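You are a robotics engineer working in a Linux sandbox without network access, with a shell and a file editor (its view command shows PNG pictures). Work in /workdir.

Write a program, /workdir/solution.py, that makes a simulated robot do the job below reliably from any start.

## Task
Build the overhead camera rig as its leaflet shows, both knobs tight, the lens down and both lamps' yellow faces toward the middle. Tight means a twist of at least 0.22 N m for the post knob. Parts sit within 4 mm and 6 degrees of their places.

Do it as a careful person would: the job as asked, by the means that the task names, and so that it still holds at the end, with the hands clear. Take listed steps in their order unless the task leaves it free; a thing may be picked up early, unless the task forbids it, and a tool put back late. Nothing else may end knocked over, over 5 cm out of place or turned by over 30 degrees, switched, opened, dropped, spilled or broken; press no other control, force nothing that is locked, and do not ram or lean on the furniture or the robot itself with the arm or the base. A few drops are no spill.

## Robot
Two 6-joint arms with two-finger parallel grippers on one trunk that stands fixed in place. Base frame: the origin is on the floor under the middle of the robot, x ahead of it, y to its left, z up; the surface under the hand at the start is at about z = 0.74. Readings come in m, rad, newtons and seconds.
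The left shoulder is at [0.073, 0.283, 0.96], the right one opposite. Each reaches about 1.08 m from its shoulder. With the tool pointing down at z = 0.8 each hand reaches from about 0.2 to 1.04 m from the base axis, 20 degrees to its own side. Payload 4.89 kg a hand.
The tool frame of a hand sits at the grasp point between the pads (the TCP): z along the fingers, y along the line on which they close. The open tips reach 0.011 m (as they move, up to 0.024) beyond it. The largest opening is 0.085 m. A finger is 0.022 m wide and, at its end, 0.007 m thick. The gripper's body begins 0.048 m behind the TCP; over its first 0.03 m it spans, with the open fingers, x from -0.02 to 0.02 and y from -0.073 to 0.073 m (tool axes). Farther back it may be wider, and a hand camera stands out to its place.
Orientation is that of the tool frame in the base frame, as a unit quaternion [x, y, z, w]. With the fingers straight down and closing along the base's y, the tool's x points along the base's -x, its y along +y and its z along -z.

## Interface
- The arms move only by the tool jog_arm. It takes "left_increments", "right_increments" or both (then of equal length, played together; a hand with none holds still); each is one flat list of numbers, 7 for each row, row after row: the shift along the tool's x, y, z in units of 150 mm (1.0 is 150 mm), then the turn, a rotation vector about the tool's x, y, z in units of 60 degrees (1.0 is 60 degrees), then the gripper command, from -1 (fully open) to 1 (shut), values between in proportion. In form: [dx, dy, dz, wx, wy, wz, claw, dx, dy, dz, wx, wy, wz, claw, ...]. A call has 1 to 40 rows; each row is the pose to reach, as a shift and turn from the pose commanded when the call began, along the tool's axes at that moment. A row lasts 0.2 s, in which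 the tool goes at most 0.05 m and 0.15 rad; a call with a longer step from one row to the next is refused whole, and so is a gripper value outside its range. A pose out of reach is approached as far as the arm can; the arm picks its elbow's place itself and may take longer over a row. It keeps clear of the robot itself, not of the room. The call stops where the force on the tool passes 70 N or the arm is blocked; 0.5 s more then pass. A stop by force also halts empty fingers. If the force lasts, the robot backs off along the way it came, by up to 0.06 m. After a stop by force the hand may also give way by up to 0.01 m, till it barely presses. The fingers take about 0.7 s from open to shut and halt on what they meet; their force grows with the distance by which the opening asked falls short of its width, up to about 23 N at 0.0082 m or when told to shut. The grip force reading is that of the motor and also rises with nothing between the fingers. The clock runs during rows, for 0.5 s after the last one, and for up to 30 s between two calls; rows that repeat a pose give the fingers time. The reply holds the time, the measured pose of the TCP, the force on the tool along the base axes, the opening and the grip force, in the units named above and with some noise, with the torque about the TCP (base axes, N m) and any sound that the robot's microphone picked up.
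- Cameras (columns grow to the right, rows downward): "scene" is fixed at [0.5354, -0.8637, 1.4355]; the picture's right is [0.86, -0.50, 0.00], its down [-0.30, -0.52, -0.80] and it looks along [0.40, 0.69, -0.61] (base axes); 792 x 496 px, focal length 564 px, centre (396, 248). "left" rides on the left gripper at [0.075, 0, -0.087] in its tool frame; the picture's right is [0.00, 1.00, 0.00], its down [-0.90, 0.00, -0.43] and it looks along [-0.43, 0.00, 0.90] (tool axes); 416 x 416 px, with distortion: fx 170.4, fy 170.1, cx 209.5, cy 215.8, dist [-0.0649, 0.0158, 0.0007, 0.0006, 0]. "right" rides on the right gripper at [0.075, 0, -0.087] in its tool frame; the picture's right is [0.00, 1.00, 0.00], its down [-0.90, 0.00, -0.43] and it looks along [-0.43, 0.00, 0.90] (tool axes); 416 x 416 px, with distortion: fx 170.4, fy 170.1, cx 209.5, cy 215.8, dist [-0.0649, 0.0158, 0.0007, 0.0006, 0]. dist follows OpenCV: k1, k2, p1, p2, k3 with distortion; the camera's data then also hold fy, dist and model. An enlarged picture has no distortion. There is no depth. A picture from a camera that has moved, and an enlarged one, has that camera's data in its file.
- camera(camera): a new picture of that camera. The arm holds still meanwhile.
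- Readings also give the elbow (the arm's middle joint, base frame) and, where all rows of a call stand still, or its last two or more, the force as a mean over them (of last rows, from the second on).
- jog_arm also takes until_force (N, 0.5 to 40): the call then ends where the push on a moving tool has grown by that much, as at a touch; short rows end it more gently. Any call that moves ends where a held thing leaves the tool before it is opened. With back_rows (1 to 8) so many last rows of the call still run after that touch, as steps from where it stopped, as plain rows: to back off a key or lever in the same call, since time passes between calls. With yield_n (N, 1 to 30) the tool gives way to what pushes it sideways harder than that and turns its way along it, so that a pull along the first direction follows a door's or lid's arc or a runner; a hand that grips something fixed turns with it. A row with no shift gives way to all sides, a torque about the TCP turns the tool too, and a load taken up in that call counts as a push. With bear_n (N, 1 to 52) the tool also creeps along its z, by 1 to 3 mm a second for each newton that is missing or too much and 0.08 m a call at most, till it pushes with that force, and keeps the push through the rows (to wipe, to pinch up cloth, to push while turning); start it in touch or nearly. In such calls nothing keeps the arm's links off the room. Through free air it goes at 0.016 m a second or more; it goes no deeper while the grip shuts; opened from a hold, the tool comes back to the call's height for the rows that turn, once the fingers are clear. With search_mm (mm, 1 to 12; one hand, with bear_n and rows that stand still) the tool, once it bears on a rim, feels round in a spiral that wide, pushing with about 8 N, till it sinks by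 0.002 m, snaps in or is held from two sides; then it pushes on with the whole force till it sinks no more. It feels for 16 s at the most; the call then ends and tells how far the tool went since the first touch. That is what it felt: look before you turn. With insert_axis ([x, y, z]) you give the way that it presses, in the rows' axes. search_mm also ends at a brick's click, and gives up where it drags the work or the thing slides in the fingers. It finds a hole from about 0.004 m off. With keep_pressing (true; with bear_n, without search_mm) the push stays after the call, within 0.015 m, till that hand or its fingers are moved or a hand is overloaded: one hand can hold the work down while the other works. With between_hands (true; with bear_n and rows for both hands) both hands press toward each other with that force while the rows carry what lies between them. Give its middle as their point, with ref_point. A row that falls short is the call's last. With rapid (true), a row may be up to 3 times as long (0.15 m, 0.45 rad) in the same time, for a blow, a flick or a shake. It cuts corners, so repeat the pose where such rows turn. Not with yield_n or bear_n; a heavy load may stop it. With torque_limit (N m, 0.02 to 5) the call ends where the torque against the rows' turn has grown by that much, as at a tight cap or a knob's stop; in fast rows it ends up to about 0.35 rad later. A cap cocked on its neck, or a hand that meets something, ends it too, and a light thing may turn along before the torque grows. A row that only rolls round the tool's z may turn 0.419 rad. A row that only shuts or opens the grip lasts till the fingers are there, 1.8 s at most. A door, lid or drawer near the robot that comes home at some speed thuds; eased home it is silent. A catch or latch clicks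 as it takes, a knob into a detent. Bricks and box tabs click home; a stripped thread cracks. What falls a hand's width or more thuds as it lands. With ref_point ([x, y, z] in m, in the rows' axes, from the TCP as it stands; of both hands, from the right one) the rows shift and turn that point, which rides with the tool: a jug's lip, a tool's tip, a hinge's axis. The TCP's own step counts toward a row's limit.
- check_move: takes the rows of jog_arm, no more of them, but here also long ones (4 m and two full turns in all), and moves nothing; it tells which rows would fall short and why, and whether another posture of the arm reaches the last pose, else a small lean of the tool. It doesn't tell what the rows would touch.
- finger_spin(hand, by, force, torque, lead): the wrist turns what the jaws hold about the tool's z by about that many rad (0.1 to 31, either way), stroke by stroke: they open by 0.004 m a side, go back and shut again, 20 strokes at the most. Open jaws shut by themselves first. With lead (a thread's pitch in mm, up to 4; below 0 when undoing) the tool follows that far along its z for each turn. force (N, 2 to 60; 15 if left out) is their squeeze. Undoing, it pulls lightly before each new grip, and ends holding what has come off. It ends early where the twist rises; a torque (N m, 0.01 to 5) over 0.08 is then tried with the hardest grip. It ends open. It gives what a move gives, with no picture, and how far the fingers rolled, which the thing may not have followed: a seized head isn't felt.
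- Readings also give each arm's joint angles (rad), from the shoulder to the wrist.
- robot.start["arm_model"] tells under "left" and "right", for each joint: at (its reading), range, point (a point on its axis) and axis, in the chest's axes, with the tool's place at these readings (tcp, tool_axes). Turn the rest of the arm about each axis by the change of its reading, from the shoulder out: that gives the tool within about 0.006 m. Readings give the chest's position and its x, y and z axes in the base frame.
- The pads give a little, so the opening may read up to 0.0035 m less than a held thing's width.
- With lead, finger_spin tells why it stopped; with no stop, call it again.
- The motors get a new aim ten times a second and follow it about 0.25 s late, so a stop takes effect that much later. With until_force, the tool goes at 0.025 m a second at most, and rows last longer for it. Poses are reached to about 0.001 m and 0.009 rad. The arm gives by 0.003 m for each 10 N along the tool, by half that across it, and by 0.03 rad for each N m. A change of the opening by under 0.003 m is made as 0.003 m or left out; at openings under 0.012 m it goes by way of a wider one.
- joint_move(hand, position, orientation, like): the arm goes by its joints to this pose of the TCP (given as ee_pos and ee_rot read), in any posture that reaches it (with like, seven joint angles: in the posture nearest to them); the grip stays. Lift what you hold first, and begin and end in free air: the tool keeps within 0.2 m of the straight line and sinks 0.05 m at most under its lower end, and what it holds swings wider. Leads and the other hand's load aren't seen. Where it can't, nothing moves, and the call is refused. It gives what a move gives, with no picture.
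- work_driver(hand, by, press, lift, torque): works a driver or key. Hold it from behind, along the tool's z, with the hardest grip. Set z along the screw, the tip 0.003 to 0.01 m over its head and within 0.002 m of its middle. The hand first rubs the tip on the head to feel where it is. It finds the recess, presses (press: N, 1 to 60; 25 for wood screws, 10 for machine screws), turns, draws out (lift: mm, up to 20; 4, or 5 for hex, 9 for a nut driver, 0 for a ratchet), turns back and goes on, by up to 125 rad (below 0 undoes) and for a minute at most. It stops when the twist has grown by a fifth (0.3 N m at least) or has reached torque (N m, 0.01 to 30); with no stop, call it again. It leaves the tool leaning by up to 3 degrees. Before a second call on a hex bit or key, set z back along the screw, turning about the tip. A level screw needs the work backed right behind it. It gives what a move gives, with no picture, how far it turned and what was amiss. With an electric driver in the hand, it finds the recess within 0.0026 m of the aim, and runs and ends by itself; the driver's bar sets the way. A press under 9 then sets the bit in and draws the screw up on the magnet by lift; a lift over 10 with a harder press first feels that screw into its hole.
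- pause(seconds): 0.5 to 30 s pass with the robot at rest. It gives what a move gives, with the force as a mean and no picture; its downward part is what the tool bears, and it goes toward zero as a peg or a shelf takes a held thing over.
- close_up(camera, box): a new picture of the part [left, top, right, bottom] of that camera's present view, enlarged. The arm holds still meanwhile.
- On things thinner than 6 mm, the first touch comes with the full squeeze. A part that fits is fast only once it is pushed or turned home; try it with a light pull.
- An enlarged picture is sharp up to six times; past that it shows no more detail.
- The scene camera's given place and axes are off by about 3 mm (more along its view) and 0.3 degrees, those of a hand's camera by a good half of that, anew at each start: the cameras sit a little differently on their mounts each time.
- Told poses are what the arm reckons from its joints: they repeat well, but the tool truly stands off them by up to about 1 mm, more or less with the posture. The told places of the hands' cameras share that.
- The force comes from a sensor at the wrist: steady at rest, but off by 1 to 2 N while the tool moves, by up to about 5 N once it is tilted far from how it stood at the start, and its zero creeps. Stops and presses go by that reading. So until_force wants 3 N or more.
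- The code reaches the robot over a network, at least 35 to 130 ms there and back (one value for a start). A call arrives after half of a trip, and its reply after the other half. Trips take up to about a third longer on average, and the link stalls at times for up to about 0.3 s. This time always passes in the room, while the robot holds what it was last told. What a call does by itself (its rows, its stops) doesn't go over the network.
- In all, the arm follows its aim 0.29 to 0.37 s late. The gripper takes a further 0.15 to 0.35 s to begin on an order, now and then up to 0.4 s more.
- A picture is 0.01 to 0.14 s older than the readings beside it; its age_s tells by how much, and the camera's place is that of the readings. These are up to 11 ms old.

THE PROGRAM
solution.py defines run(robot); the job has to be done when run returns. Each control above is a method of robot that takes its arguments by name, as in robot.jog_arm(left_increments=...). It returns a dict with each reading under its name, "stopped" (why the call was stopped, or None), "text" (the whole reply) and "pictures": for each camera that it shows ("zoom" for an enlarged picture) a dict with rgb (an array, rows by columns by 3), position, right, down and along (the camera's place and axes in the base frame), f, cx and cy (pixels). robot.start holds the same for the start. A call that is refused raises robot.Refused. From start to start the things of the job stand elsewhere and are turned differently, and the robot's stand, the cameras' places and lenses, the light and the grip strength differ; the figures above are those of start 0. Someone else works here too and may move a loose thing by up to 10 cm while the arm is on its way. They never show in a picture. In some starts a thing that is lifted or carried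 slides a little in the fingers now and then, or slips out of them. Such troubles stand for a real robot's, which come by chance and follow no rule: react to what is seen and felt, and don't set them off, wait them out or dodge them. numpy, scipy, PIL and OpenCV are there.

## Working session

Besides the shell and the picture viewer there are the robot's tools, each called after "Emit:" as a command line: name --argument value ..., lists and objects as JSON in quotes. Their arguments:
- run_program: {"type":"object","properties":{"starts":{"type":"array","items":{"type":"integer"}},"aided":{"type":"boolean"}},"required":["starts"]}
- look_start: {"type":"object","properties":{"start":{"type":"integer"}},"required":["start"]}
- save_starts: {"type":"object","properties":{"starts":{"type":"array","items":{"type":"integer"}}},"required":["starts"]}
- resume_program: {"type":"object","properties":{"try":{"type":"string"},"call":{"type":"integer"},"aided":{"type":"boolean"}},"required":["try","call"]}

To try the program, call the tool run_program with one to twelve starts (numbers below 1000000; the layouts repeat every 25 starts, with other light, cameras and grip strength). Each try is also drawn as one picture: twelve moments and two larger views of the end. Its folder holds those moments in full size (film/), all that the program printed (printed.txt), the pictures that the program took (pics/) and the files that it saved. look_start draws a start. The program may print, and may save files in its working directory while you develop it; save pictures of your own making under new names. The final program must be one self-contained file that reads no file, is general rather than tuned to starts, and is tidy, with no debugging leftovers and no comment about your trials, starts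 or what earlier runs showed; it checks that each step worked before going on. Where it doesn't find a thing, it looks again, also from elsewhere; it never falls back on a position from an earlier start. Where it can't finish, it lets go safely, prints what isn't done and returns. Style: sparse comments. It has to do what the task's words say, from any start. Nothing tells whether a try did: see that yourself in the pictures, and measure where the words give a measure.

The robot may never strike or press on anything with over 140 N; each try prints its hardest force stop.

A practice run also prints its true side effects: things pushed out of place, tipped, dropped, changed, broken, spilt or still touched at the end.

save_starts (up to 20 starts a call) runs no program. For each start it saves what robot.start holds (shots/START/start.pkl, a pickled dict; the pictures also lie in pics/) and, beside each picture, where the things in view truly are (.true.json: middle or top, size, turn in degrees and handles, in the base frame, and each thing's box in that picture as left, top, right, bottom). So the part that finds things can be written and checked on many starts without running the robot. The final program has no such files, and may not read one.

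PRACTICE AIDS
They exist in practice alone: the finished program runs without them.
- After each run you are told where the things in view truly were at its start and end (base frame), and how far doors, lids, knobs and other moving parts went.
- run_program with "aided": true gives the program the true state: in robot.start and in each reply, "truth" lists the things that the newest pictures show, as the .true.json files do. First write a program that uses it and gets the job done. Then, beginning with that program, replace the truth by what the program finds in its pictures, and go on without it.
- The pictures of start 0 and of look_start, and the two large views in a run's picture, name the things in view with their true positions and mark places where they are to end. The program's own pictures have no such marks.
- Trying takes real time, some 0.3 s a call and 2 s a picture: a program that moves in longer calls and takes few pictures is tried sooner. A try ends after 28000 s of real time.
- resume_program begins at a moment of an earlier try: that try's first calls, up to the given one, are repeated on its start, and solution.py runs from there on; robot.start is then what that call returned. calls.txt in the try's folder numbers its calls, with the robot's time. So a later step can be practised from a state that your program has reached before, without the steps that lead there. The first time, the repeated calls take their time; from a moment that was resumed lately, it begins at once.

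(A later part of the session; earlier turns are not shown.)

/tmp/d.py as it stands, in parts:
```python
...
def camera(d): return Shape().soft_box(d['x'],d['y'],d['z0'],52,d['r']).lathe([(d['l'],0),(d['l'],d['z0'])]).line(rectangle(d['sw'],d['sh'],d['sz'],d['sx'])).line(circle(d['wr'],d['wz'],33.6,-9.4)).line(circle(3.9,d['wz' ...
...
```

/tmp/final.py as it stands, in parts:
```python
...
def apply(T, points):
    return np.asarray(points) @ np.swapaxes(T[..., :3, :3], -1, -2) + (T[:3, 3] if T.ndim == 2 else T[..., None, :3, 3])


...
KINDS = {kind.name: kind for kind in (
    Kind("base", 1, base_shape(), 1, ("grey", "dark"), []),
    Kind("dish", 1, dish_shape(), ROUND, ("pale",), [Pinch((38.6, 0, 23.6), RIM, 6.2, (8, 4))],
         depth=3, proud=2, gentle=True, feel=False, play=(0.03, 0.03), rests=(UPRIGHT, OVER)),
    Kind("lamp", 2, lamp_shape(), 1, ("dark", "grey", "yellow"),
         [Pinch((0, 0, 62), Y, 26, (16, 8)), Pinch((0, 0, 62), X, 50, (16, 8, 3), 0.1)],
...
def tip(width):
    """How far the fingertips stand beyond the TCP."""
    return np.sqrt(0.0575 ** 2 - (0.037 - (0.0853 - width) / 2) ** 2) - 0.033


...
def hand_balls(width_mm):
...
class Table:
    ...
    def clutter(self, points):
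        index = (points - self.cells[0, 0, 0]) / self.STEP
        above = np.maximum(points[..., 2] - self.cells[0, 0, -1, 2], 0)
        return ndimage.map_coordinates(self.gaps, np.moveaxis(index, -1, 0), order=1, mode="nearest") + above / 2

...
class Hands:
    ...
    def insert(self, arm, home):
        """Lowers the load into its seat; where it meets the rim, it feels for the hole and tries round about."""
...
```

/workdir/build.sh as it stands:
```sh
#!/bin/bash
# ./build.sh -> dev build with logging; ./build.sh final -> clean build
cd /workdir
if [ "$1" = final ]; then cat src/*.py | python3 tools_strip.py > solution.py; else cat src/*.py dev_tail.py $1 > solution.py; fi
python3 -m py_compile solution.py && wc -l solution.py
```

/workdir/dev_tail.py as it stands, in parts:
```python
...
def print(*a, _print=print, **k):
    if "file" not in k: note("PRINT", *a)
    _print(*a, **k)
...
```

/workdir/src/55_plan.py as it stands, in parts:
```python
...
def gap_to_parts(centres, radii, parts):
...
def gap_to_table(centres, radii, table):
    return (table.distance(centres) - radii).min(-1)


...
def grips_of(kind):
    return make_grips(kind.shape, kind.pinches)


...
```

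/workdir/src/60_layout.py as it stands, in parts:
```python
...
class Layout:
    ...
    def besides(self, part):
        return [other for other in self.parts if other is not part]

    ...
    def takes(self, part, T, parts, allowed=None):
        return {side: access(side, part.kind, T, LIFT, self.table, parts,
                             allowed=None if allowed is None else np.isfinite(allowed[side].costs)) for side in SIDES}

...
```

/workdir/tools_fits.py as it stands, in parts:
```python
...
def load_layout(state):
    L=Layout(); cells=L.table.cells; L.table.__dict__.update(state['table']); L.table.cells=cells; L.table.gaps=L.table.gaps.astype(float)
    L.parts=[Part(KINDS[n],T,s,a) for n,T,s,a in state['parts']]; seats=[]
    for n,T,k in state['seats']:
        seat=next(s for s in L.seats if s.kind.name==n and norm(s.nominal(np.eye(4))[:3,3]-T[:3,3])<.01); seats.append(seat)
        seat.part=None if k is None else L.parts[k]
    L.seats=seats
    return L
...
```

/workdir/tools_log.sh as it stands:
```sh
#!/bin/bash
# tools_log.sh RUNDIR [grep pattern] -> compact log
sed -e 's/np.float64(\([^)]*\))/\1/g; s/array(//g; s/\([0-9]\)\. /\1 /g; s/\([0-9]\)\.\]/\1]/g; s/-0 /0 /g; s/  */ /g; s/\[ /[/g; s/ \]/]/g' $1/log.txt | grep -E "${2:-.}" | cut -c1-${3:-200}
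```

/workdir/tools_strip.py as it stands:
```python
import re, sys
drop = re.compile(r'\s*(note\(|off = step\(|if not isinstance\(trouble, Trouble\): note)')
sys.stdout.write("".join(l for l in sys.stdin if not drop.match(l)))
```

Emit:
run_program --starts '[50,51,53,55,56,58,60,47]' --aided true

```text
start 50: the program ran to its end; ended at 2030 s after 1350 calls; force stops 0; side effects: none; picture: runs/028_start50/film.png
truly, at the start (base frame, m): rig base middle [0.876, -0.072, 0.76], turned -85.0 degrees; prop dish middle [1.042, -0.393, 0.756], turned 117.0 degrees; cross bar middle [0.734, -0.086, 0.754], turned -91.0 degrees; square post middle [0.822, 0.334, 0.75], turned -91.0 degrees; camera cradle middle [0.806, -0.387, 0.75], turned -137.0 degrees; pocket camera middle [0.671, -0.353, 0.766], turned -86.0 degrees; diffuser hood middle [0.778, 0.182, 0.756], turned -72.0 degrees; microphone middle [0.662, -0.257, 0.773], turned 29.0 degrees; video lamp middle [0.666, 0.125, 0.781], turned 129.0 degrees; microphone windscreen middle [0.851, -0.515, 0.761], turned -100.0 degrees; diffuser hood middle [0.666, 0.022, 0.756], turned -81.0 degrees; square post middle [0.76, 0.268, 0.75], turned -78.0 degrees; video lamp middle [0.773, 0.418, 0.781], turned -16.0 degrees; post knob middle [1.044, -0.184, 0.75], turned -145.0 degrees; post knob middle [1.08, -0.495, 0.75], turned 119.0 degrees
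truly, at the end (base frame, m): rig base middle [0.841, -0.06, 0.76], turned -84.0 degrees; prop dish middle [0.861, -0.058, 0.768], turned 174.0 degrees; cross bar middle [0.861, -0.058, 0.936], turned -84.0 degrees; square post middle [0.846, 0.091, 0.848], turned -84.0 degrees; camera cradle middle [0.806, -0.387, 0.75], turned -137.0 degrees; pocket camera middle [0.671, -0.353, 0.766], turned -86.0 degrees; diffuser hood middle [0.795, 0.04, 0.82], turned -174.0 degrees; microphone middle [0.662, -0.257, 0.773], turned 29.0 degrees; video lamp middle [0.817, -0.168, 0.793], turned -174.0 degrees; microphone windscreen middle [0.851, -0.515, 0.761], turned -100.0 degrees; diffuser hood middle [0.818, -0.169, 0.82], turned -174.0 degrees; square post middle [0.876, -0.208, 0.848], turned 6.0 degrees; video lamp middle [0.795, 0.041, 0.793], turned 6.0 degrees; post knob middle [0.899, -0.44, 0.75], turned -145.0 degrees; post knob middle [0.772, -0.041, 0.762], turned 145.0 degrees; artichoke fritter middle [0.677, 0.61, 0.758], turned -114.0 degrees
Trouble: the fingers did not get the bar
Trouble: the bar is not where it was
Trouble: the dish has left the fingers
Trouble: the lamp has left the fingers
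Trouble: the hood has left the fingers
Trouble: the post has left the fingers
Trouble: the bar has left the fingers
Trouble: the knob has left the fingers
Trouble: not found: knob
Trouble: not found: knob
Trouble: not found: knob
Trouble: not found: knob
Trouble: not found: knob
Not done: knob, knob, cradle, camera, microphone, windscreen

start 51: the program ran to its end; ended at 2792 s after 1571 calls; force stops 0; side effects: none; picture: runs/028_start51/film.png
truly, at the start (base frame, m): rig base middle [0.862, -0.082, 0.76], turned -88.0 degrees; prop dish middle [1.064, -0.208, 0.756], turned 28.0 degrees; cross bar middle [0.677, -0.067, 0.754], turned -81.0 degrees; square post middle [0.74, 0.336, 0.75], turned -89.0 degrees; camera cradle middle [0.864, -0.378, 0.75], turned 40.0 degrees; pocket camera middle [0.68, -0.329, 0.766], turned 123.0 degrees; diffuser hood middle [0.673, 0.408, 0.756], turned 70.0 degrees; microphone middle [0.739, -0.51, 0.773], turned -148.0 degrees; video lamp middle [0.672, 0.239, 0.781], turned -118.0 degrees; microphone windscreen middle [0.712, -0.426, 0.761], turned 52.0 degrees; diffuser hood middle [0.871, 0.146, 0.756], turned -144.0 degrees; square post middle [0.831, 0.246, 0.75], turned -91.0 degrees; video lamp middle [0.927, 0.388, 0.781], turned -121.0 degrees; post knob middle [1.075, -0.318, 0.75], turned 174.0 degrees; post knob middle [1.085, -0.4, 0.75], turned -178.0 degrees; chili relish pot middle [0.677, 0.51, 0.758], turned -90.0 degrees
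truly, at the end (base frame, m): rig base middle [0.822, -0.088, 0.76], turned -84.0 degrees; prop dish middle [0.842, -0.087, 0.768], turned 73.0 degrees; cross bar middle [0.843, -0.087, 0.936], turned -84.0 degrees; square post middle [0.857, -0.236, 0.848], turned -176.0 degrees; camera cradle middle [0.843, -0.087, 0.942], turned 96.0 degrees; pocket camera middle [0.843, -0.087, 0.944], turned -84.0 degrees; diffuser hood middle [0.776, 0.012, 0.82], turned 6.0 degrees; microphone middle [0.854, -0.187, 0.965], turned -139.0 degrees; video lamp middle [0.798, -0.196, 0.793], turned -175.0 degrees; microphone windscreen middle [0.853, -0.188, 0.993], turned -12.0 degrees; diffuser hood middle [0.798, -0.196, 0.82], turned -175.0 degrees; square post middle [0.826, 0.063, 0.848], turned -86.0 degrees; video lamp middle [0.776, 0.012, 0.793], turned 6.0 degrees; post knob middle [0.826, 0.063, 0.942], turned -42.0 degrees; post knob middle [0.857, -0.236, 0.942], turned 107.0 degrees; artichoke fritter middle [0.677, 0.61, 0.758], turned -114.0 degrees
Trouble: the dish has left the fingers
Trouble: the lamp has left the fingers
Trouble: the hood has left the fingers
Trouble: the post has left the fingers
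Trouble: the bar has left the fingers
Trouble: the knob has left the fingers
Trouble: the knob is not upright yet
Trouble: the cradle has left the fingers
Trouble: the camera has left the fingers
Trouble: the microphone has left the fingers
Trouble: the windscreen has left the fingers
The rig is built.

start 53: the program ran to its end; ended at 3117 s after 1735 calls; force stops 0; side effects: none; picture: runs/028_start53/film.png
truly, at the start (base frame, m): rig base middle [0.888, -0.088, 0.76], turned -88.0 degrees; prop dish middle [0.95, -0.479, 0.756], turned -5.0 degrees; cross bar middle [0.69, -0.113, 0.754], turned -87.0 degrees; square post middle [0.75, 0.34, 0.75], turned -73.0 degrees; camera cradle middle [0.771, -0.352, 0.75], turned -88.0 degrees; pocket camera middle [0.706, -0.482, 0.766], turned -163.0 degrees; diffuser hood middle [0.93, 0.176, 0.756], turned 6.0 degrees; microphone middle [0.675, -0.337, 0.773], turned 77.0 degrees; video lamp middle [0.701, 0.128, 0.781], turned 58.0 degrees; microphone windscreen middle [0.903, -0.313, 0.761], turned 55.0 degrees; diffuser hood middle [0.706, 0.432, 0.756], turned 68.0 degrees; square post middle [0.815, 0.263, 0.75], turned -90.0 degrees; video lamp middle [0.814, 0.189, 0.781], turned 11.0 degrees; post knob middle [1.066, -0.363, 0.75], turned 25.0 degrees; post knob middle [1.012, -0.281, 0.75], turned 12.0 degrees; chili relish pot middle [0.677, 0.51, 0.758], turned -90.0 degrees
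truly, at the end (base frame, m): rig base middle [0.834, -0.071, 0.76], turned -84.0 degrees; prop dish middle [0.855, -0.068, 0.768], turned 11.0 degrees; cross bar middle [0.854, -0.069, 0.936], turned -84.0 degrees; square post middle [0.869, -0.218, 0.848], turned -176.0 degrees; camera cradle middle [0.854, -0.069, 0.942], turned 96.0 degrees; pocket camera middle [0.854, -0.069, 0.944], turned -84.0 degrees; diffuser hood middle [0.809, -0.18, 0.82], turned 6.0 degrees; microphone middle [0.865, -0.169, 0.965], turned 72.0 degrees; video lamp middle [0.81, -0.179, 0.793], turned -174.0 degrees; microphone windscreen middle [0.866, -0.169, 0.993], turned 61.0 degrees; diffuser hood middle [0.788, 0.029, 0.82], turned 6.0 degrees; square post middle [0.838, 0.08, 0.848], turned -86.0 degrees; video lamp middle [0.789, 0.03, 0.793], turned 6.0 degrees; post knob middle [0.869, -0.218, 0.942], turned -108.0 degrees; post knob middle [0.838, 0.08, 0.942], turned 104.0 degrees; artichoke fritter middle [0.677, 0.61, 0.758], turned -114.0 degrees
Trouble: the dish has left the fingers
Trouble: the lamp has left the fingers
Trouble: the hood has left the fingers
Trouble: the post has left the fingers
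Trouble: the bar has left the fingers
Trouble: the knob has left the fingers
Trouble: the cradle has left the fingers
Trouble: the camera has left the fingers
Trouble: the camera is not upright yet
Trouble: the camera is not upright yet
Trouble: the microphone has left the fingers
Trouble: OpenCV(4.12.0) /io/opencv/modules/imgproc/src/imgwarp.cpp:1703: error: (-215:Assertion failed) !_map1.empty() in function 'remap'

Trouble: the windscreen has left the fingers
The rig is built.

start 55: the program ran to its end; ended at 3192 s after 1799 calls; force stops 0; side effects: none; picture: runs/028_start55/film.png
truly, at the start (base frame, m): rig base middle [0.845, -0.041, 0.76], turned -94.0 degrees; prop dish middle [0.951, -0.301, 0.756], turned -174.0 degrees; cross bar middle [0.707, -0.075, 0.754], turned -90.0 degrees; square post middle [0.758, 0.368, 0.75], turned -120.0 degrees; camera cradle middle [0.802, -0.436, 0.75], turned 98.0 degrees; pocket camera middle [0.697, -0.345, 0.766], turned 157.0 degrees; diffuser hood middle [0.997, -0.126, 0.756], turned 18.0 degrees; microphone middle [0.919, -0.432, 0.773], turned -92.0 degrees; video lamp middle [0.719, 0.196, 0.781], turned 3.0 degrees; microphone windscreen middle [1.018, -0.432, 0.761], turned 0.0 degrees; diffuser hood middle [0.638, 0.12, 0.756], turned 101.0 degrees; square post middle [0.812, 0.27, 0.75], turned -95.0 degrees; video lamp middle [0.894, 0.186, 0.781], turned 179.0 degrees; post knob middle [0.71, -0.473, 0.75], turned 81.0 degrees; post knob middle [0.814, -0.273, 0.75], turned -120.0 degrees; chili relish pot middle [0.677, 0.51, 0.758], turned -90.0 degrees
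truly, at the end (base frame, m): rig base middle [0.831, -0.04, 0.76], turned -90.0 degrees; prop dish middle [0.852, -0.039, 0.768], turned -154.0 degrees; cross bar middle [0.851, -0.04, 0.936], turned -90.0 degrees; square post middle [0.851, 0.11, 0.848], turned -92.0 degrees; camera cradle middle [0.851, -0.04, 0.942], turned -90.0 degrees; pocket camera middle [0.852, -0.039, 0.944], turned -89.0 degrees; diffuser hood middle [0.796, -0.144, 0.82], turned 0.0 degrees; microphone middle [0.852, -0.14, 0.965], turned -46.0 degrees; video lamp middle [0.796, -0.145, 0.793], turned 180.0 degrees; microphone windscreen middle [0.852, -0.14, 0.993], turned 135.0 degrees; diffuser hood middle [0.796, 0.064, 0.82], turned 180.0 degrees; square post middle [0.851, -0.19, 0.848], turned -92.0 degrees; video lamp middle [0.796, 0.065, 0.793], turned 0.0 degrees; post knob middle [0.851, -0.19, 0.942], turned 102.0 degrees; post knob middle [0.851, 0.11, 0.942], turned 160.0 degrees; artichoke fritter middle [0.677, 0.61, 0.758], turned -114.0 degrees
Trouble: the dish has left the fingers
Trouble: the lamp has left the fingers
Trouble: the hood has left the fingers
Trouble: the post has left the fingers
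Trouble: the post has left the fingers
Trouble: the post is not where it was
Trouble: the bar has left the fingers
Trouble: the knob has left the fingers
Trouble: the cradle has left the fingers
Trouble: the camera has left the fingers
Trouble: the microphone has left the fingers
Trouble: OpenCV(4.12.0) /io/opencv/modules/imgproc/src/imgwarp.cpp:1703: error: (-215:Assertion failed) !_map1.empty() in function 'remap'

Trouble: OpenCV(4.12.0) /io/opencv/modules/imgproc/src/imgwarp.cpp:1703: error: (-215:Assertion failed) !_map1.empty() in function 'remap'

Trouble: OpenCV(4.12.0) /io/opencv/modules/imgproc/src/imgwarp.cpp:1703: error: (-215:Assertion failed) !_map1.empty() in function 'remap'

Trouble: OpenCV(4.12.0) /io/opencv/modules/imgproc/src/imgwarp.cpp:1703: error: (-215:Assertion failed) !_map1.empty() in function 'remap'

Trouble: the windscreen has left the fingers
The rig is built.

start 56: the program ran to its end; ended at 2775 s after 1561 calls; force stops 0; side effects: none; picture: runs/028_start56/film.png
truly, at the start (base frame, m): rig base middle [0.859, -0.135, 0.76], turned -85.0 degrees; prop dish middle [0.91, -0.393, 0.756], turned -157.0 degrees; cross bar middle [0.707, -0.175, 0.754], turned -90.0 degrees; square post middle [0.772, 0.24, 0.75], turned -84.0 degrees; camera cradle middle [0.793, -0.426, 0.75], turned -93.0 degrees; pocket camera middle [0.683, -0.436, 0.766], turned 58.0 degrees; diffuser hood middle [0.936, 0.311, 0.756], turned -86.0 degrees; microphone middle [0.649, -0.178, 0.773], turned -124.0 degrees; video lamp middle [0.709, 0.087, 0.781], turned -97.0 degrees; microphone windscreen middle [0.882, -0.552, 0.761], turned 139.0 degrees; diffuser hood middle [0.925, 0.125, 0.756], turned 135.0 degrees; square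 post middle [0.778, 0.191, 0.75], turned -89.0 degrees; video lamp middle [0.926, 0.21, 0.781], turned -51.0 degrees; post knob middle [0.646, -0.572, 0.75], turned 10.0 degrees; post knob middle [0.968, -0.595, 0.75], turned -122.0 degrees; chili relish pot middle [0.677, 0.41, 0.758], turned -90.0 degrees
truly, at the end (base frame, m): rig base middle [0.831, -0.072, 0.76], turned -84.0 degrees; prop dish middle [0.852, -0.07, 0.768], turned -133.0 degrees; cross bar middle [0.851, -0.07, 0.936], turned -84.0 degrees; square post middle [0.867, -0.219, 0.848], turned 94.0 degrees; camera cradle middle [0.851, -0.07, 0.942], turned 97.0 degrees; pocket camera middle [0.851, -0.07, 0.944], turned -83.0 degrees; diffuser hood middle [0.787, 0.027, 0.82], turned 6.0 degrees; microphone middle [0.862, -0.17, 0.965], turned 66.0 degrees; video lamp middle [0.808, -0.181, 0.793], turned -174.0 degrees; microphone windscreen middle [0.861, -0.17, 0.993], turned -157.0 degrees; diffuser hood middle [0.807, -0.181, 0.82], turned -174.0 degrees; square post middle [0.835, 0.079, 0.848], turned -86.0 degrees; video lamp middle [0.786, 0.028, 0.793], turned 6.0 degrees; post knob middle [0.835, 0.079, 0.942], turned -40.0 degrees; post knob middle [0.867, -0.219, 0.942], turned 179.0 degrees; artichoke fritter middle [0.677, 0.58, 0.758], turned -73.0 degrees
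Trouble: the dish has left the fingers
Trouble: the lamp has left the fingers
Trouble: the hood has left the fingers
Trouble: the post has left the fingers
Trouble: the bar has left the fingers
Trouble: the knob has left the fingers
Trouble: the knob is not upright yet
Trouble: the cradle has left the fingers
Trouble: the camera has left the fingers
Trouble: the microphone has left the fingers
Trouble: the windscreen has left the fingers
The rig is built.

start 58: the program ran to its end; ended at 2852 s after 1631 calls; force stops 0; side effects: rg muff on the floor; picture: runs/028_start58/film.png
truly, at the start (base frame, m): rig base middle [0.861, -0.026, 0.76], turned -95.0 degrees; prop dish middle [1.076, -0.112, 0.756], turned 25.0 degrees; cross bar middle [0.707, -0.109, 0.754], turned -89.0 degrees; square post middle [0.791, 0.326, 0.75], turned -95.0 degrees; camera cradle middle [0.862, -0.3, 0.75], turned -117.0 degrees; pocket camera middle [0.631, -0.201, 0.766], turned 93.0 degrees; diffuser hood middle [0.944, 0.264, 0.756], turned 58.0 degrees; microphone middle [0.701, -0.389, 0.773], turned 24.0 degrees; video lamp middle [0.711, 0.154, 0.781], turned 37.0 degrees; microphone windscreen middle [0.914, -0.42, 0.761], turned 178.0 degrees; diffuser hood middle [0.8, 0.392, 0.756], turned 12.0 degrees; square post middle [0.803, 0.232, 0.75], turned -87.0 degrees; video lamp middle [0.644, 0.256, 0.781], turned -144.0 degrees; post knob middle [0.803, -0.418, 0.75], turned 85.0 degrees; post knob middle [1.034, -0.231, 0.75], turned -97.0 degrees; chili relish pot middle [0.677, 0.51, 0.758], turned -90.0 degrees
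truly, at the end (base frame, m): rig base middle [0.832, -0.039, 0.76], turned -84.0 degrees; prop dish middle [0.852, -0.037, 0.768], turned 3.0 degrees; cross bar middle [0.852, -0.037, 0.936], turned -84.0 degrees; square post middle [0.866, -0.186, 0.848], turned -177.0 degrees; camera cradle middle [0.852, -0.037, 0.942], turned -84.0 degrees; pocket camera middle [0.852, -0.037, 0.944], turned -84.0 degrees; diffuser hood middle [0.808, -0.147, 0.82], turned 6.0 degrees; microphone middle [0.862, -0.137, 0.965], turned -83.0 degrees; video lamp middle [0.787, 0.062, 0.793], turned 6.0 degrees; microphone windscreen middle [0.935, -1.222, 0.021], turned -143.0 degrees; diffuser hood middle [0.787, 0.062, 0.82], turned 6.0 degrees; square post middle [0.837, 0.112, 0.848], turned -86.0 degrees; video lamp middle [0.807, -0.147, 0.793], turned -174.0 degrees; post knob middle [0.837, 0.112, 0.942], turned 99.0 degrees; post knob middle [0.866, -0.186, 0.942], turned -116.0 degrees; artichoke fritter middle [0.677, 0.61, 0.758], turned -114.0 degrees
Trouble: the dish has left the fingers
Trouble: the lamp has left the fingers
Trouble: the hood has left the fingers
Trouble: the post has left the fingers
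Trouble: the bar has left the fingers
Trouble: the knob has left the fingers
Trouble: the cradle has left the fingers
Trouble: the camera has left the fingers
Trouble: the microphone has left the fingers
Trouble: the windscreen is not where it was
Trouble: the windscreen has left the fingers
Trouble: not found: windscreen
Trouble: not found: windscreen
Trouble: not found: windscreen
Trouble: not found: windscreen
Not done: windscreen

start 60: the program ran to its end; ended at 986 s after 553 calls; force stops 0; side effects: rg lamp1 on the floor; picture: runs/028_start60/film.png
truly, at the start (base frame, m): rig base middle [0.858, -0.068, 0.76], turned -91.0 degrees; prop dish middle [0.806, -0.315, 0.756], turned -171.0 degrees; cross bar middle [0.715, -0.043, 0.754], turned -90.0 degrees; square post middle [0.719, 0.36, 0.75], turned -100.0 degrees; camera cradle middle [1.032, -0.143, 0.75], turned -36.0 degrees; pocket camera middle [0.671, -0.341, 0.766], turned -49.0 degrees; diffuser hood middle [0.88, 0.299, 0.756], turned 86.0 degrees; microphone middle [1.014, -0.37, 0.773], turned -95.0 degrees; video lamp middle [0.922, 0.176, 0.781], turned -27.0 degrees; microphone windscreen middle [0.953, -0.496, 0.761], turned 130.0 degrees; diffuser hood middle [0.739, 0.187, 0.756], turned 160.0 degrees; square post middle [0.746, 0.28, 0.75], turned -83.0 degrees; video lamp middle [0.646, -0.104, 0.781], turned 82.0 degrees; post knob middle [0.924, -0.339, 0.75], turned 14.0 degrees; post knob middle [0.732, -0.463, 0.75], turned -113.0 degrees; chili relish pot middle [0.677, 0.51, 0.758], turned -90.0 degrees
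truly, at the end (base frame, m): rig base middle [0.829, -0.042, 0.76], turned -90.0 degrees; prop dish middle [0.85, -0.041, 0.768], turned -129.0 degrees; cross bar middle [0.704, -0.04, 0.754], turned 90.0 degrees; square post middle [0.719, 0.36, 0.75], turned -100.0 degrees; camera cradle middle [0.857, -0.459, 0.75], turned -120.0 degrees; pocket camera middle [0.671, -0.341, 0.766], turned -49.0 degrees; diffuser hood middle [0.88, 0.299, 0.756], turned 86.0 degrees; microphone middle [1.014, -0.37, 0.773], turned -95.0 degrees; video lamp middle [0.922, 0.176, 0.781], turned -27.0 degrees; microphone windscreen middle [0.953, -0.496, 0.761], turned 130.0 degrees; diffuser hood middle [0.739, 0.187, 0.756], turned 160.0 degrees; square post middle [0.746, 0.28, 0.75], turned -83.0 degrees; video lamp middle [0.337, -0.162, 0.013], turned -45.0 degrees; post knob middle [0.924, -0.339, 0.75], turned 14.0 degrees; post knob middle [0.732, -0.463, 0.75], turned -113.0 degrees; artichoke fritter middle [0.677, 0.61, 0.758], turned -114.0 degrees
Trouble: the dish has left the fingers
Trouble: the lamp has left the fingers
Trouble: not found: lamp
Trouble: not found: lamp
Trouble: not found: lamp
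Trouble: not found: lamp
Trouble: not found: lamp
Not done: lamp, lamp, hood, hood, post, post, bar, knob, knob, cradle, camera, microphone, windscreen

start 47: the program ran to its end; ended at 2821 s after 1597 calls; force stops 0; side effects: none; picture: runs/028_start47/film.png
truly, at the start (base frame, m): rig base middle [0.822, -0.153, 0.76], turned -91.0 degrees; prop dish middle [1.03, -0.212, 0.756], turned 179.0 degrees; cross bar middle [0.697, -0.097, 0.754], turned -90.0 degrees; square post middle [0.755, 0.316, 0.75], turned -113.0 degrees; camera cradle middle [0.925, -0.449, 0.75], turned -10.0 degrees; pocket camera middle [0.714, -0.411, 0.766], turned -103.0 degrees; diffuser hood middle [0.929, 0.079, 0.756], turned -24.0 degrees; microphone middle [0.722, -0.507, 0.773], turned -117.0 degrees; video lamp middle [0.945, 0.221, 0.781], turned -35.0 degrees; microphone windscreen middle [0.811, -0.521, 0.761], turned 106.0 degrees; diffuser hood middle [0.963, -0.042, 0.756], turned -115.0 degrees; square post middle [0.785, 0.175, 0.75], turned -81.0 degrees; video lamp middle [0.639, 0.133, 0.781], turned -150.0 degrees; post knob middle [0.623, -0.561, 0.75], turned 151.0 degrees; post knob middle [0.634, -0.428, 0.75], turned -63.0 degrees; chili relish pot middle [0.677, 0.46, 0.758], turned -90.0 degrees
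truly, at the end (base frame, m): rig base middle [0.782, -0.131, 0.76], turned -90.0 degrees; prop dish middle [0.803, -0.13, 0.768], turned -149.0 degrees; cross bar middle [0.803, -0.131, 0.936], turned -90.0 degrees; square post middle [0.802, 0.019, 0.848], turned -92.0 degrees; camera cradle middle [0.802, -0.13, 0.942], turned 91.0 degrees; pocket camera middle [0.803, -0.13, 0.944], turned -89.0 degrees; diffuser hood middle [0.747, -0.026, 0.82], turned 0.0 degrees; microphone middle [0.803, -0.231, 0.965], turned -83.0 degrees; video lamp middle [0.747, -0.026, 0.793], turned 0.0 degrees; microphone windscreen middle [0.803, -0.231, 0.993], turned 118.0 degrees; diffuser hood middle [0.748, -0.236, 0.82], turned 180.0 degrees; square post middle [0.802, -0.281, 0.848], turned -92.0 degrees; video lamp middle [0.748, -0.235, 0.793], turned 180.0 degrees; post knob middle [0.802, -0.28, 0.942], turned 163.0 degrees; post knob middle [0.802, 0.019, 0.942], turned -123.0 degrees; artichoke fritter middle [0.677, 0.63, 0.758], turned -73.0 degrees
Trouble: the dish has left the fingers
Trouble: the lamp has left the fingers
Trouble: the lamp has left the fingers
Trouble: the post has left the fingers
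Trouble: the hood has left the fingers
Trouble: the post has left the fingers
Trouble: the bar has left the fingers
Trouble: the knob has left the fingers
Trouble: the cradle has left the fingers
Trouble: the camera has left the fingers
Trouble: the microphone has left the fingers
Trouble: the windscreen has left the fingers
The rig is built.
```

```bash
cd /workdir; ./tools_log.sh runs/028_start50 '^\[([0-9][0-9]|1[0-9][0-9])\]' 170 | grep -v " load " | head -32; ./tools_log.sh runs/028_start50 'DROP|rough|found|seat' 200 | tail -14;  ./tools_log.sh runs/028_start60 'DROP' 200; ./tools_log.sh runs/028_start58 'DROP wind' 200; grep -A12 -m1 OpenCV runs/028_start55/log.txt | cut -c1-160 | grep File; ./tools_log.sh runs/028_start55 'DROP|rough|PRINT' 130 | sed -n '10,22p'; grep -h cpu runs/028_start*/log.txt
```

```text
[48] found 15
[48] BLOCKER bar
[54] loose bar [0.51, 0.48] [1.5 0.6 -0.4 0 0 -0.7]
[56] last 0.8 347
[61] grip right 0.0 0.05 [0.5 0.4 -4.8 -10 2 -3.2]
[61] PRINT Trouble: the fingers did not get the bar
[110] BLOCKER bar
[110] CLEAR hood
[116] loose hood [0.72] [0.7 -1.7 -0.7 0 0 -9.5]
[118] last 0.86 216
[122] grip right 0.0335 0.0336 [-0.4 0.8 -0.4 -0.4 1.5 -1.7]
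[129] set down 0.0005 [-0.1 -0.1 1.2]
[136] loose hood [0.8] [0.4 0.8 -0.3 0 0 0.2]
[136] BLOCKER bar
[142] loose bar [0.04, 0.04] [8.7 -0.3 0.9 0 0 -68.5]
[142] PRINT Trouble: the bar is not where it was
[188] rough [('bar', 0.79, [752.8, -83.9, 754.2]), [-0., 0., 1]))]
[196] found [('bar', 0.74, [752.6, -83.7, 753.3]), [-0., 0., 1]))]
[196] BLOCKER bar
[1241] found []
[1241] at seat knob 0.18 606 0.11
[1241] at seat knob 0.18 582 0.17
[1241] PRINT Trouble: not found: knob
[1287] rough []
[1295] found []
[1295] at seat knob 0.14 537 0.08
[1295] at seat knob 0.16 546 0.0
[1295] PRINT Trouble: not found: knob
[1341] rough []
[1349] found []
[1349] at seat knob 0.2 757 0.37
[1349] at seat knob 0.13 574 0.01
[1349] PRINT Trouble: not found: knob
[155] DROP dish 2 low 67 [845 -301.1 807.4]
[266] DROP lamp 4 low 143 [664.2 -174.9 882.8]
[1416] DROP windscreen 3 low 131 [887.2 -331.7 870.9]
[1445]   File "solution.py", line 892, in fit_leaning
  File "solution.py", line 656, in edge_votes
  File "solution.py", line 658, in edge_votes
  File "solution.py", line 595, in sample
[553] DROP post 3 low 49 [634.2 -20.5 797]
[556] PRINT Trouble: the post has left the fingers
[605] rough [('post', 0.55, [623.9, -115.3, 750.1]), [-1., 0., -0]))]
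[670] PRINT Trouble: the post has left the fingers
[718] rough [('post', 0.54, [784.1, 363.2, 749.5]), [-1., 0., -0]))]
[739] PRINT Trouble: the post is not where it was
[784] rough [('post', 0.71, [739.5, 308.7, 749.8]), [-1., 0., 0]))]
[858] DROP bar 3 low 99 [705.5 -76.5 839.4]
[861] PRINT Trouble: the bar has left the fingers
[910] rough [('bar', 0.72, [709.3, -76.3, 754.3]), [-0., -0., 1]))]
[1005] DROP knob 4 low 38 [687.6 -141.1 778]
[1008] PRINT Trouble: the knob has left the fingers
[1056] rough [('knob', 0.64, [680.4, -135.1, 750.9]), [0., 0., 1]))]
[1597] cpu 464.3321 rss 375
[1350] cpu 413.8922 rss 369
[1571] cpu 384.6533 rss 308
[1735] cpu 663.4646 rss 369
[1799] cpu 471.1945 rss 347
[1561] cpu 415.1863 rss 347
[1631] cpu 448.6921 rss 300
[553] cpu 604.85 rss 370
```

```bash
cd /workdir && sed -n 54,62p runs/028_start50/calls.txt; cat > solution.py <<'EOF'
import numpy as np
np.set_printoptions(precision=4, suppress=True)
def show(tag, r):
    print(tag, r["t"], np.array(r["right_ee_pos"]), np.array(r["right_ft_force"]), r["right_grip_width"], r["stopped"] if "stopped" in r else None)
    for t in r.get("truth") or []:
        if "bar" in str(t.get("name")): print("   ", {k: v for k, v in t.items() if k in ("middle", "turn", "turned", "turn_deg")})
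def run(robot):
    show("start", robot.start)
    show("pic", robot.camera(camera="right"))
    for claw in (-0.6, -0.45, -0.3, -0.15, 1):
        show(claw, robot.jog_arm(right_increments=[0, 0, 0, 0, 0, 0, claw]))
        show("pic", robot.camera(camera="right"))
EOF
```

```text
54 61.1 s close_up
55 64.4 s jog_arm
56 64.4 s close_up
57 66.3 s jog_arm
58 67.6 s jog_arm
59 70.1 s jog_arm
60 72.2 s jog_arm
61 73.3 s jog_arm
62 75.2 s jog_arm
```

Emit:
resume_program --try "028_start50" --call 59 --aided true

```text
start 50: the program crashed; ended at 70 s after 1 calls; force stops 0; side effects: none; picture: runs/029_start50/film.png
truly, at the start (base frame, m): rig base middle [0.876, -0.072, 0.76], turned -85.0 degrees; prop dish middle [1.042, -0.393, 0.756], turned 117.0 degrees; cross bar middle [0.734, -0.086, 0.754], turned -91.0 degrees; square post middle [0.822, 0.334, 0.75], turned -91.0 degrees; camera cradle middle [0.806, -0.387, 0.75], turned -137.0 degrees; pocket camera middle [0.671, -0.353, 0.766], turned -86.0 degrees; diffuser hood middle [0.778, 0.182, 0.756], turned -72.0 degrees; microphone middle [0.662, -0.257, 0.773], turned 29.0 degrees; video lamp middle [0.666, 0.125, 0.781], turned 129.0 degrees; microphone windscreen middle [0.851, -0.515, 0.761], turned -100.0 degrees; diffuser hood middle [0.666, 0.022, 0.756], turned -81.0 degrees; square post middle [0.76, 0.268, 0.75], turned -78.0 degrees; video lamp middle [0.773, 0.418, 0.781], turned -16.0 degrees; post knob middle [1.044, -0.184, 0.75], turned -145.0 degrees; post knob middle [1.08, -0.495, 0.75], turned 119.0 degrees
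truly, at the end (base frame, m): rig base middle [0.876, -0.072, 0.76], turned -85.0 degrees; prop dish middle [1.042, -0.393, 0.756], turned 117.0 degrees; cross bar middle [0.734, -0.086, 0.754], turned -91.0 degrees; square post middle [0.822, 0.334, 0.75], turned -91.0 degrees; camera cradle middle [0.806, -0.387, 0.75], turned -137.0 degrees; pocket camera middle [0.671, -0.353, 0.766], turned -86.0 degrees; diffuser hood middle [0.778, 0.182, 0.756], turned -72.0 degrees; microphone middle [0.662, -0.257, 0.773], turned 29.0 degrees; video lamp middle [0.666, 0.125, 0.781], turned 129.0 degrees; microphone windscreen middle [0.851, -0.515, 0.761], turned -100.0 degrees; diffuser hood middle [0.666, 0.022, 0.756], turned -81.0 degrees; square post middle [0.76, 0.268, 0.75], turned -78.0 degrees; video lamp middle [0.773, 0.418, 0.781], turned -16.0 degrees; post knob middle [1.044, -0.184, 0.75], turned -145.0 degrees; post knob middle [1.08, -0.495, 0.75], turned 119.0 degrees; artichoke fritter middle [0.677, 0.61, 0.758], turned -114.0 degrees
start 70.1 [ 0.7338 -0.0856  0.7694] [0.  0.1 0.5] 0.0744 None
    {}
Traceback (most recent call last):
  File "solution.py", line 9, in run
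    show("pic", robot.camera(camera="right"))
    ~~~~^^^^^^^^^^^^^^^^^^^^^^^^^^^^^^^^^^^^^
  File "solution.py", line 4, in show
    print(tag, r["t"], np.array(r["right_ee_pos"]), np.array(r["right_ft_force"]), r["right_grip_width"], r["stopped"] if "stopped" in r else None)
               ~^^^^^
KeyError: 't'
```

```bash
cd /workdir && ./build.sh && cat > /tmp/t11.py <<'EOF'
import sys; sys.path.insert(0,'/workdir')
from tools_fits import *
for f,call,name in (('028_start50',48,'bar'),('026_start27',571,'cradle'),('026_start25',48,'bar')):
    D=pickle.load(open(f'runs/{f}/fits.pkl','rb')); L=load_layout(D['states'][call]); kind=KINDS[name]
    p=next(p for p in L.loose if p.kind is kind); g=grips_of(kind); print(f,p.T[:3,3]*1000)
    a=L.takes(p,p.T,L.besides(p))[-1]
    up=np.flatnonzero((g.poses[:,2,2]<-.999)&(np.abs(g.poses[:,0,3])<.001)&(g.poses[:,1,1]>0))
    for k in up:
        T=p.T@g.poses[k]; b=hand_balls(50); c=apply(T,b[:,:3])
        print('  tip',round((g.poses[k,2,3]-tip(.05))*1000,1),'cost',a.costs[k].round(2),'open',a.openings[k],'table',(gap_to_table(c,b[:,3],L.table)*1000).round(1),'clutter',((L.table.clutter(c)-b[:,3]).min()*1000).round(1),'parts',(gap_to_parts(c,b[:,3],L.besides(p))*1000).round(1))
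EOF
python3 /tmp/t11.py
```

```text
2365 solution.py
028_start50 [733.79 -85.76 740.14]
  tip 2.5 cost 0.07 open 0.07400000000000001 table 2.6 clutter 259.7 parts 33.1
  tip 4.0 cost 0.07 open 0.07400000000000001 table 4.1 clutter 260.1 parts 33.2
  tip 5.5 cost 0.07 open 0.07400000000000001 table 5.6 clutter 260.5 parts 33.4
  tip 7.0 cost 0.07 open 0.07400000000000001 table 7.1 clutter 260.9 parts 33.6
  tip 8.5 cost 0.07 open 0.07400000000000001 table 8.6 clutter 261.3 parts 33.9
026_start27 [ 761.61 -437.49  739.53]
  tip 2.0 cost inf open 0.0 table 1.5 clutter 350.2 parts 2.0
  tip 3.5 cost inf open 0.0 table 3.0 clutter 350.5 parts 2.8
  tip 5.0 cost 0.31 open 0.07400000000000001 table 4.5 clutter 350.8 parts 3.8
  tip 6.5 cost 0.27 open 0.07400000000000001 table 6.0 clutter 351.1 parts 4.8
  tip 8.0 cost 0.23 open 0.07400000000000001 table 7.5 clutter 351.4 parts 5.8
026_start25 [734.8  -86.16 739.88]
  tip 2.5 cost 0.07 open 0.07400000000000001 table 2.4 clutter 258.8 parts 33.0
  tip 4.0 cost 0.07 open 0.07400000000000001 table 3.9 clutter 259.2 parts 33.1
  tip 5.5 cost 0.07 open 0.07400000000000001 table 5.4 clutter 259.6 parts 33.3
  tip 7.0 cost 0.07 open 0.07400000000000001 table 6.9 clutter 260.0 parts 33.5
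  tip 8.5 cost 0.07 open 0.07400000000000001 table 8.4 clutter 260.3 parts 33.7
```

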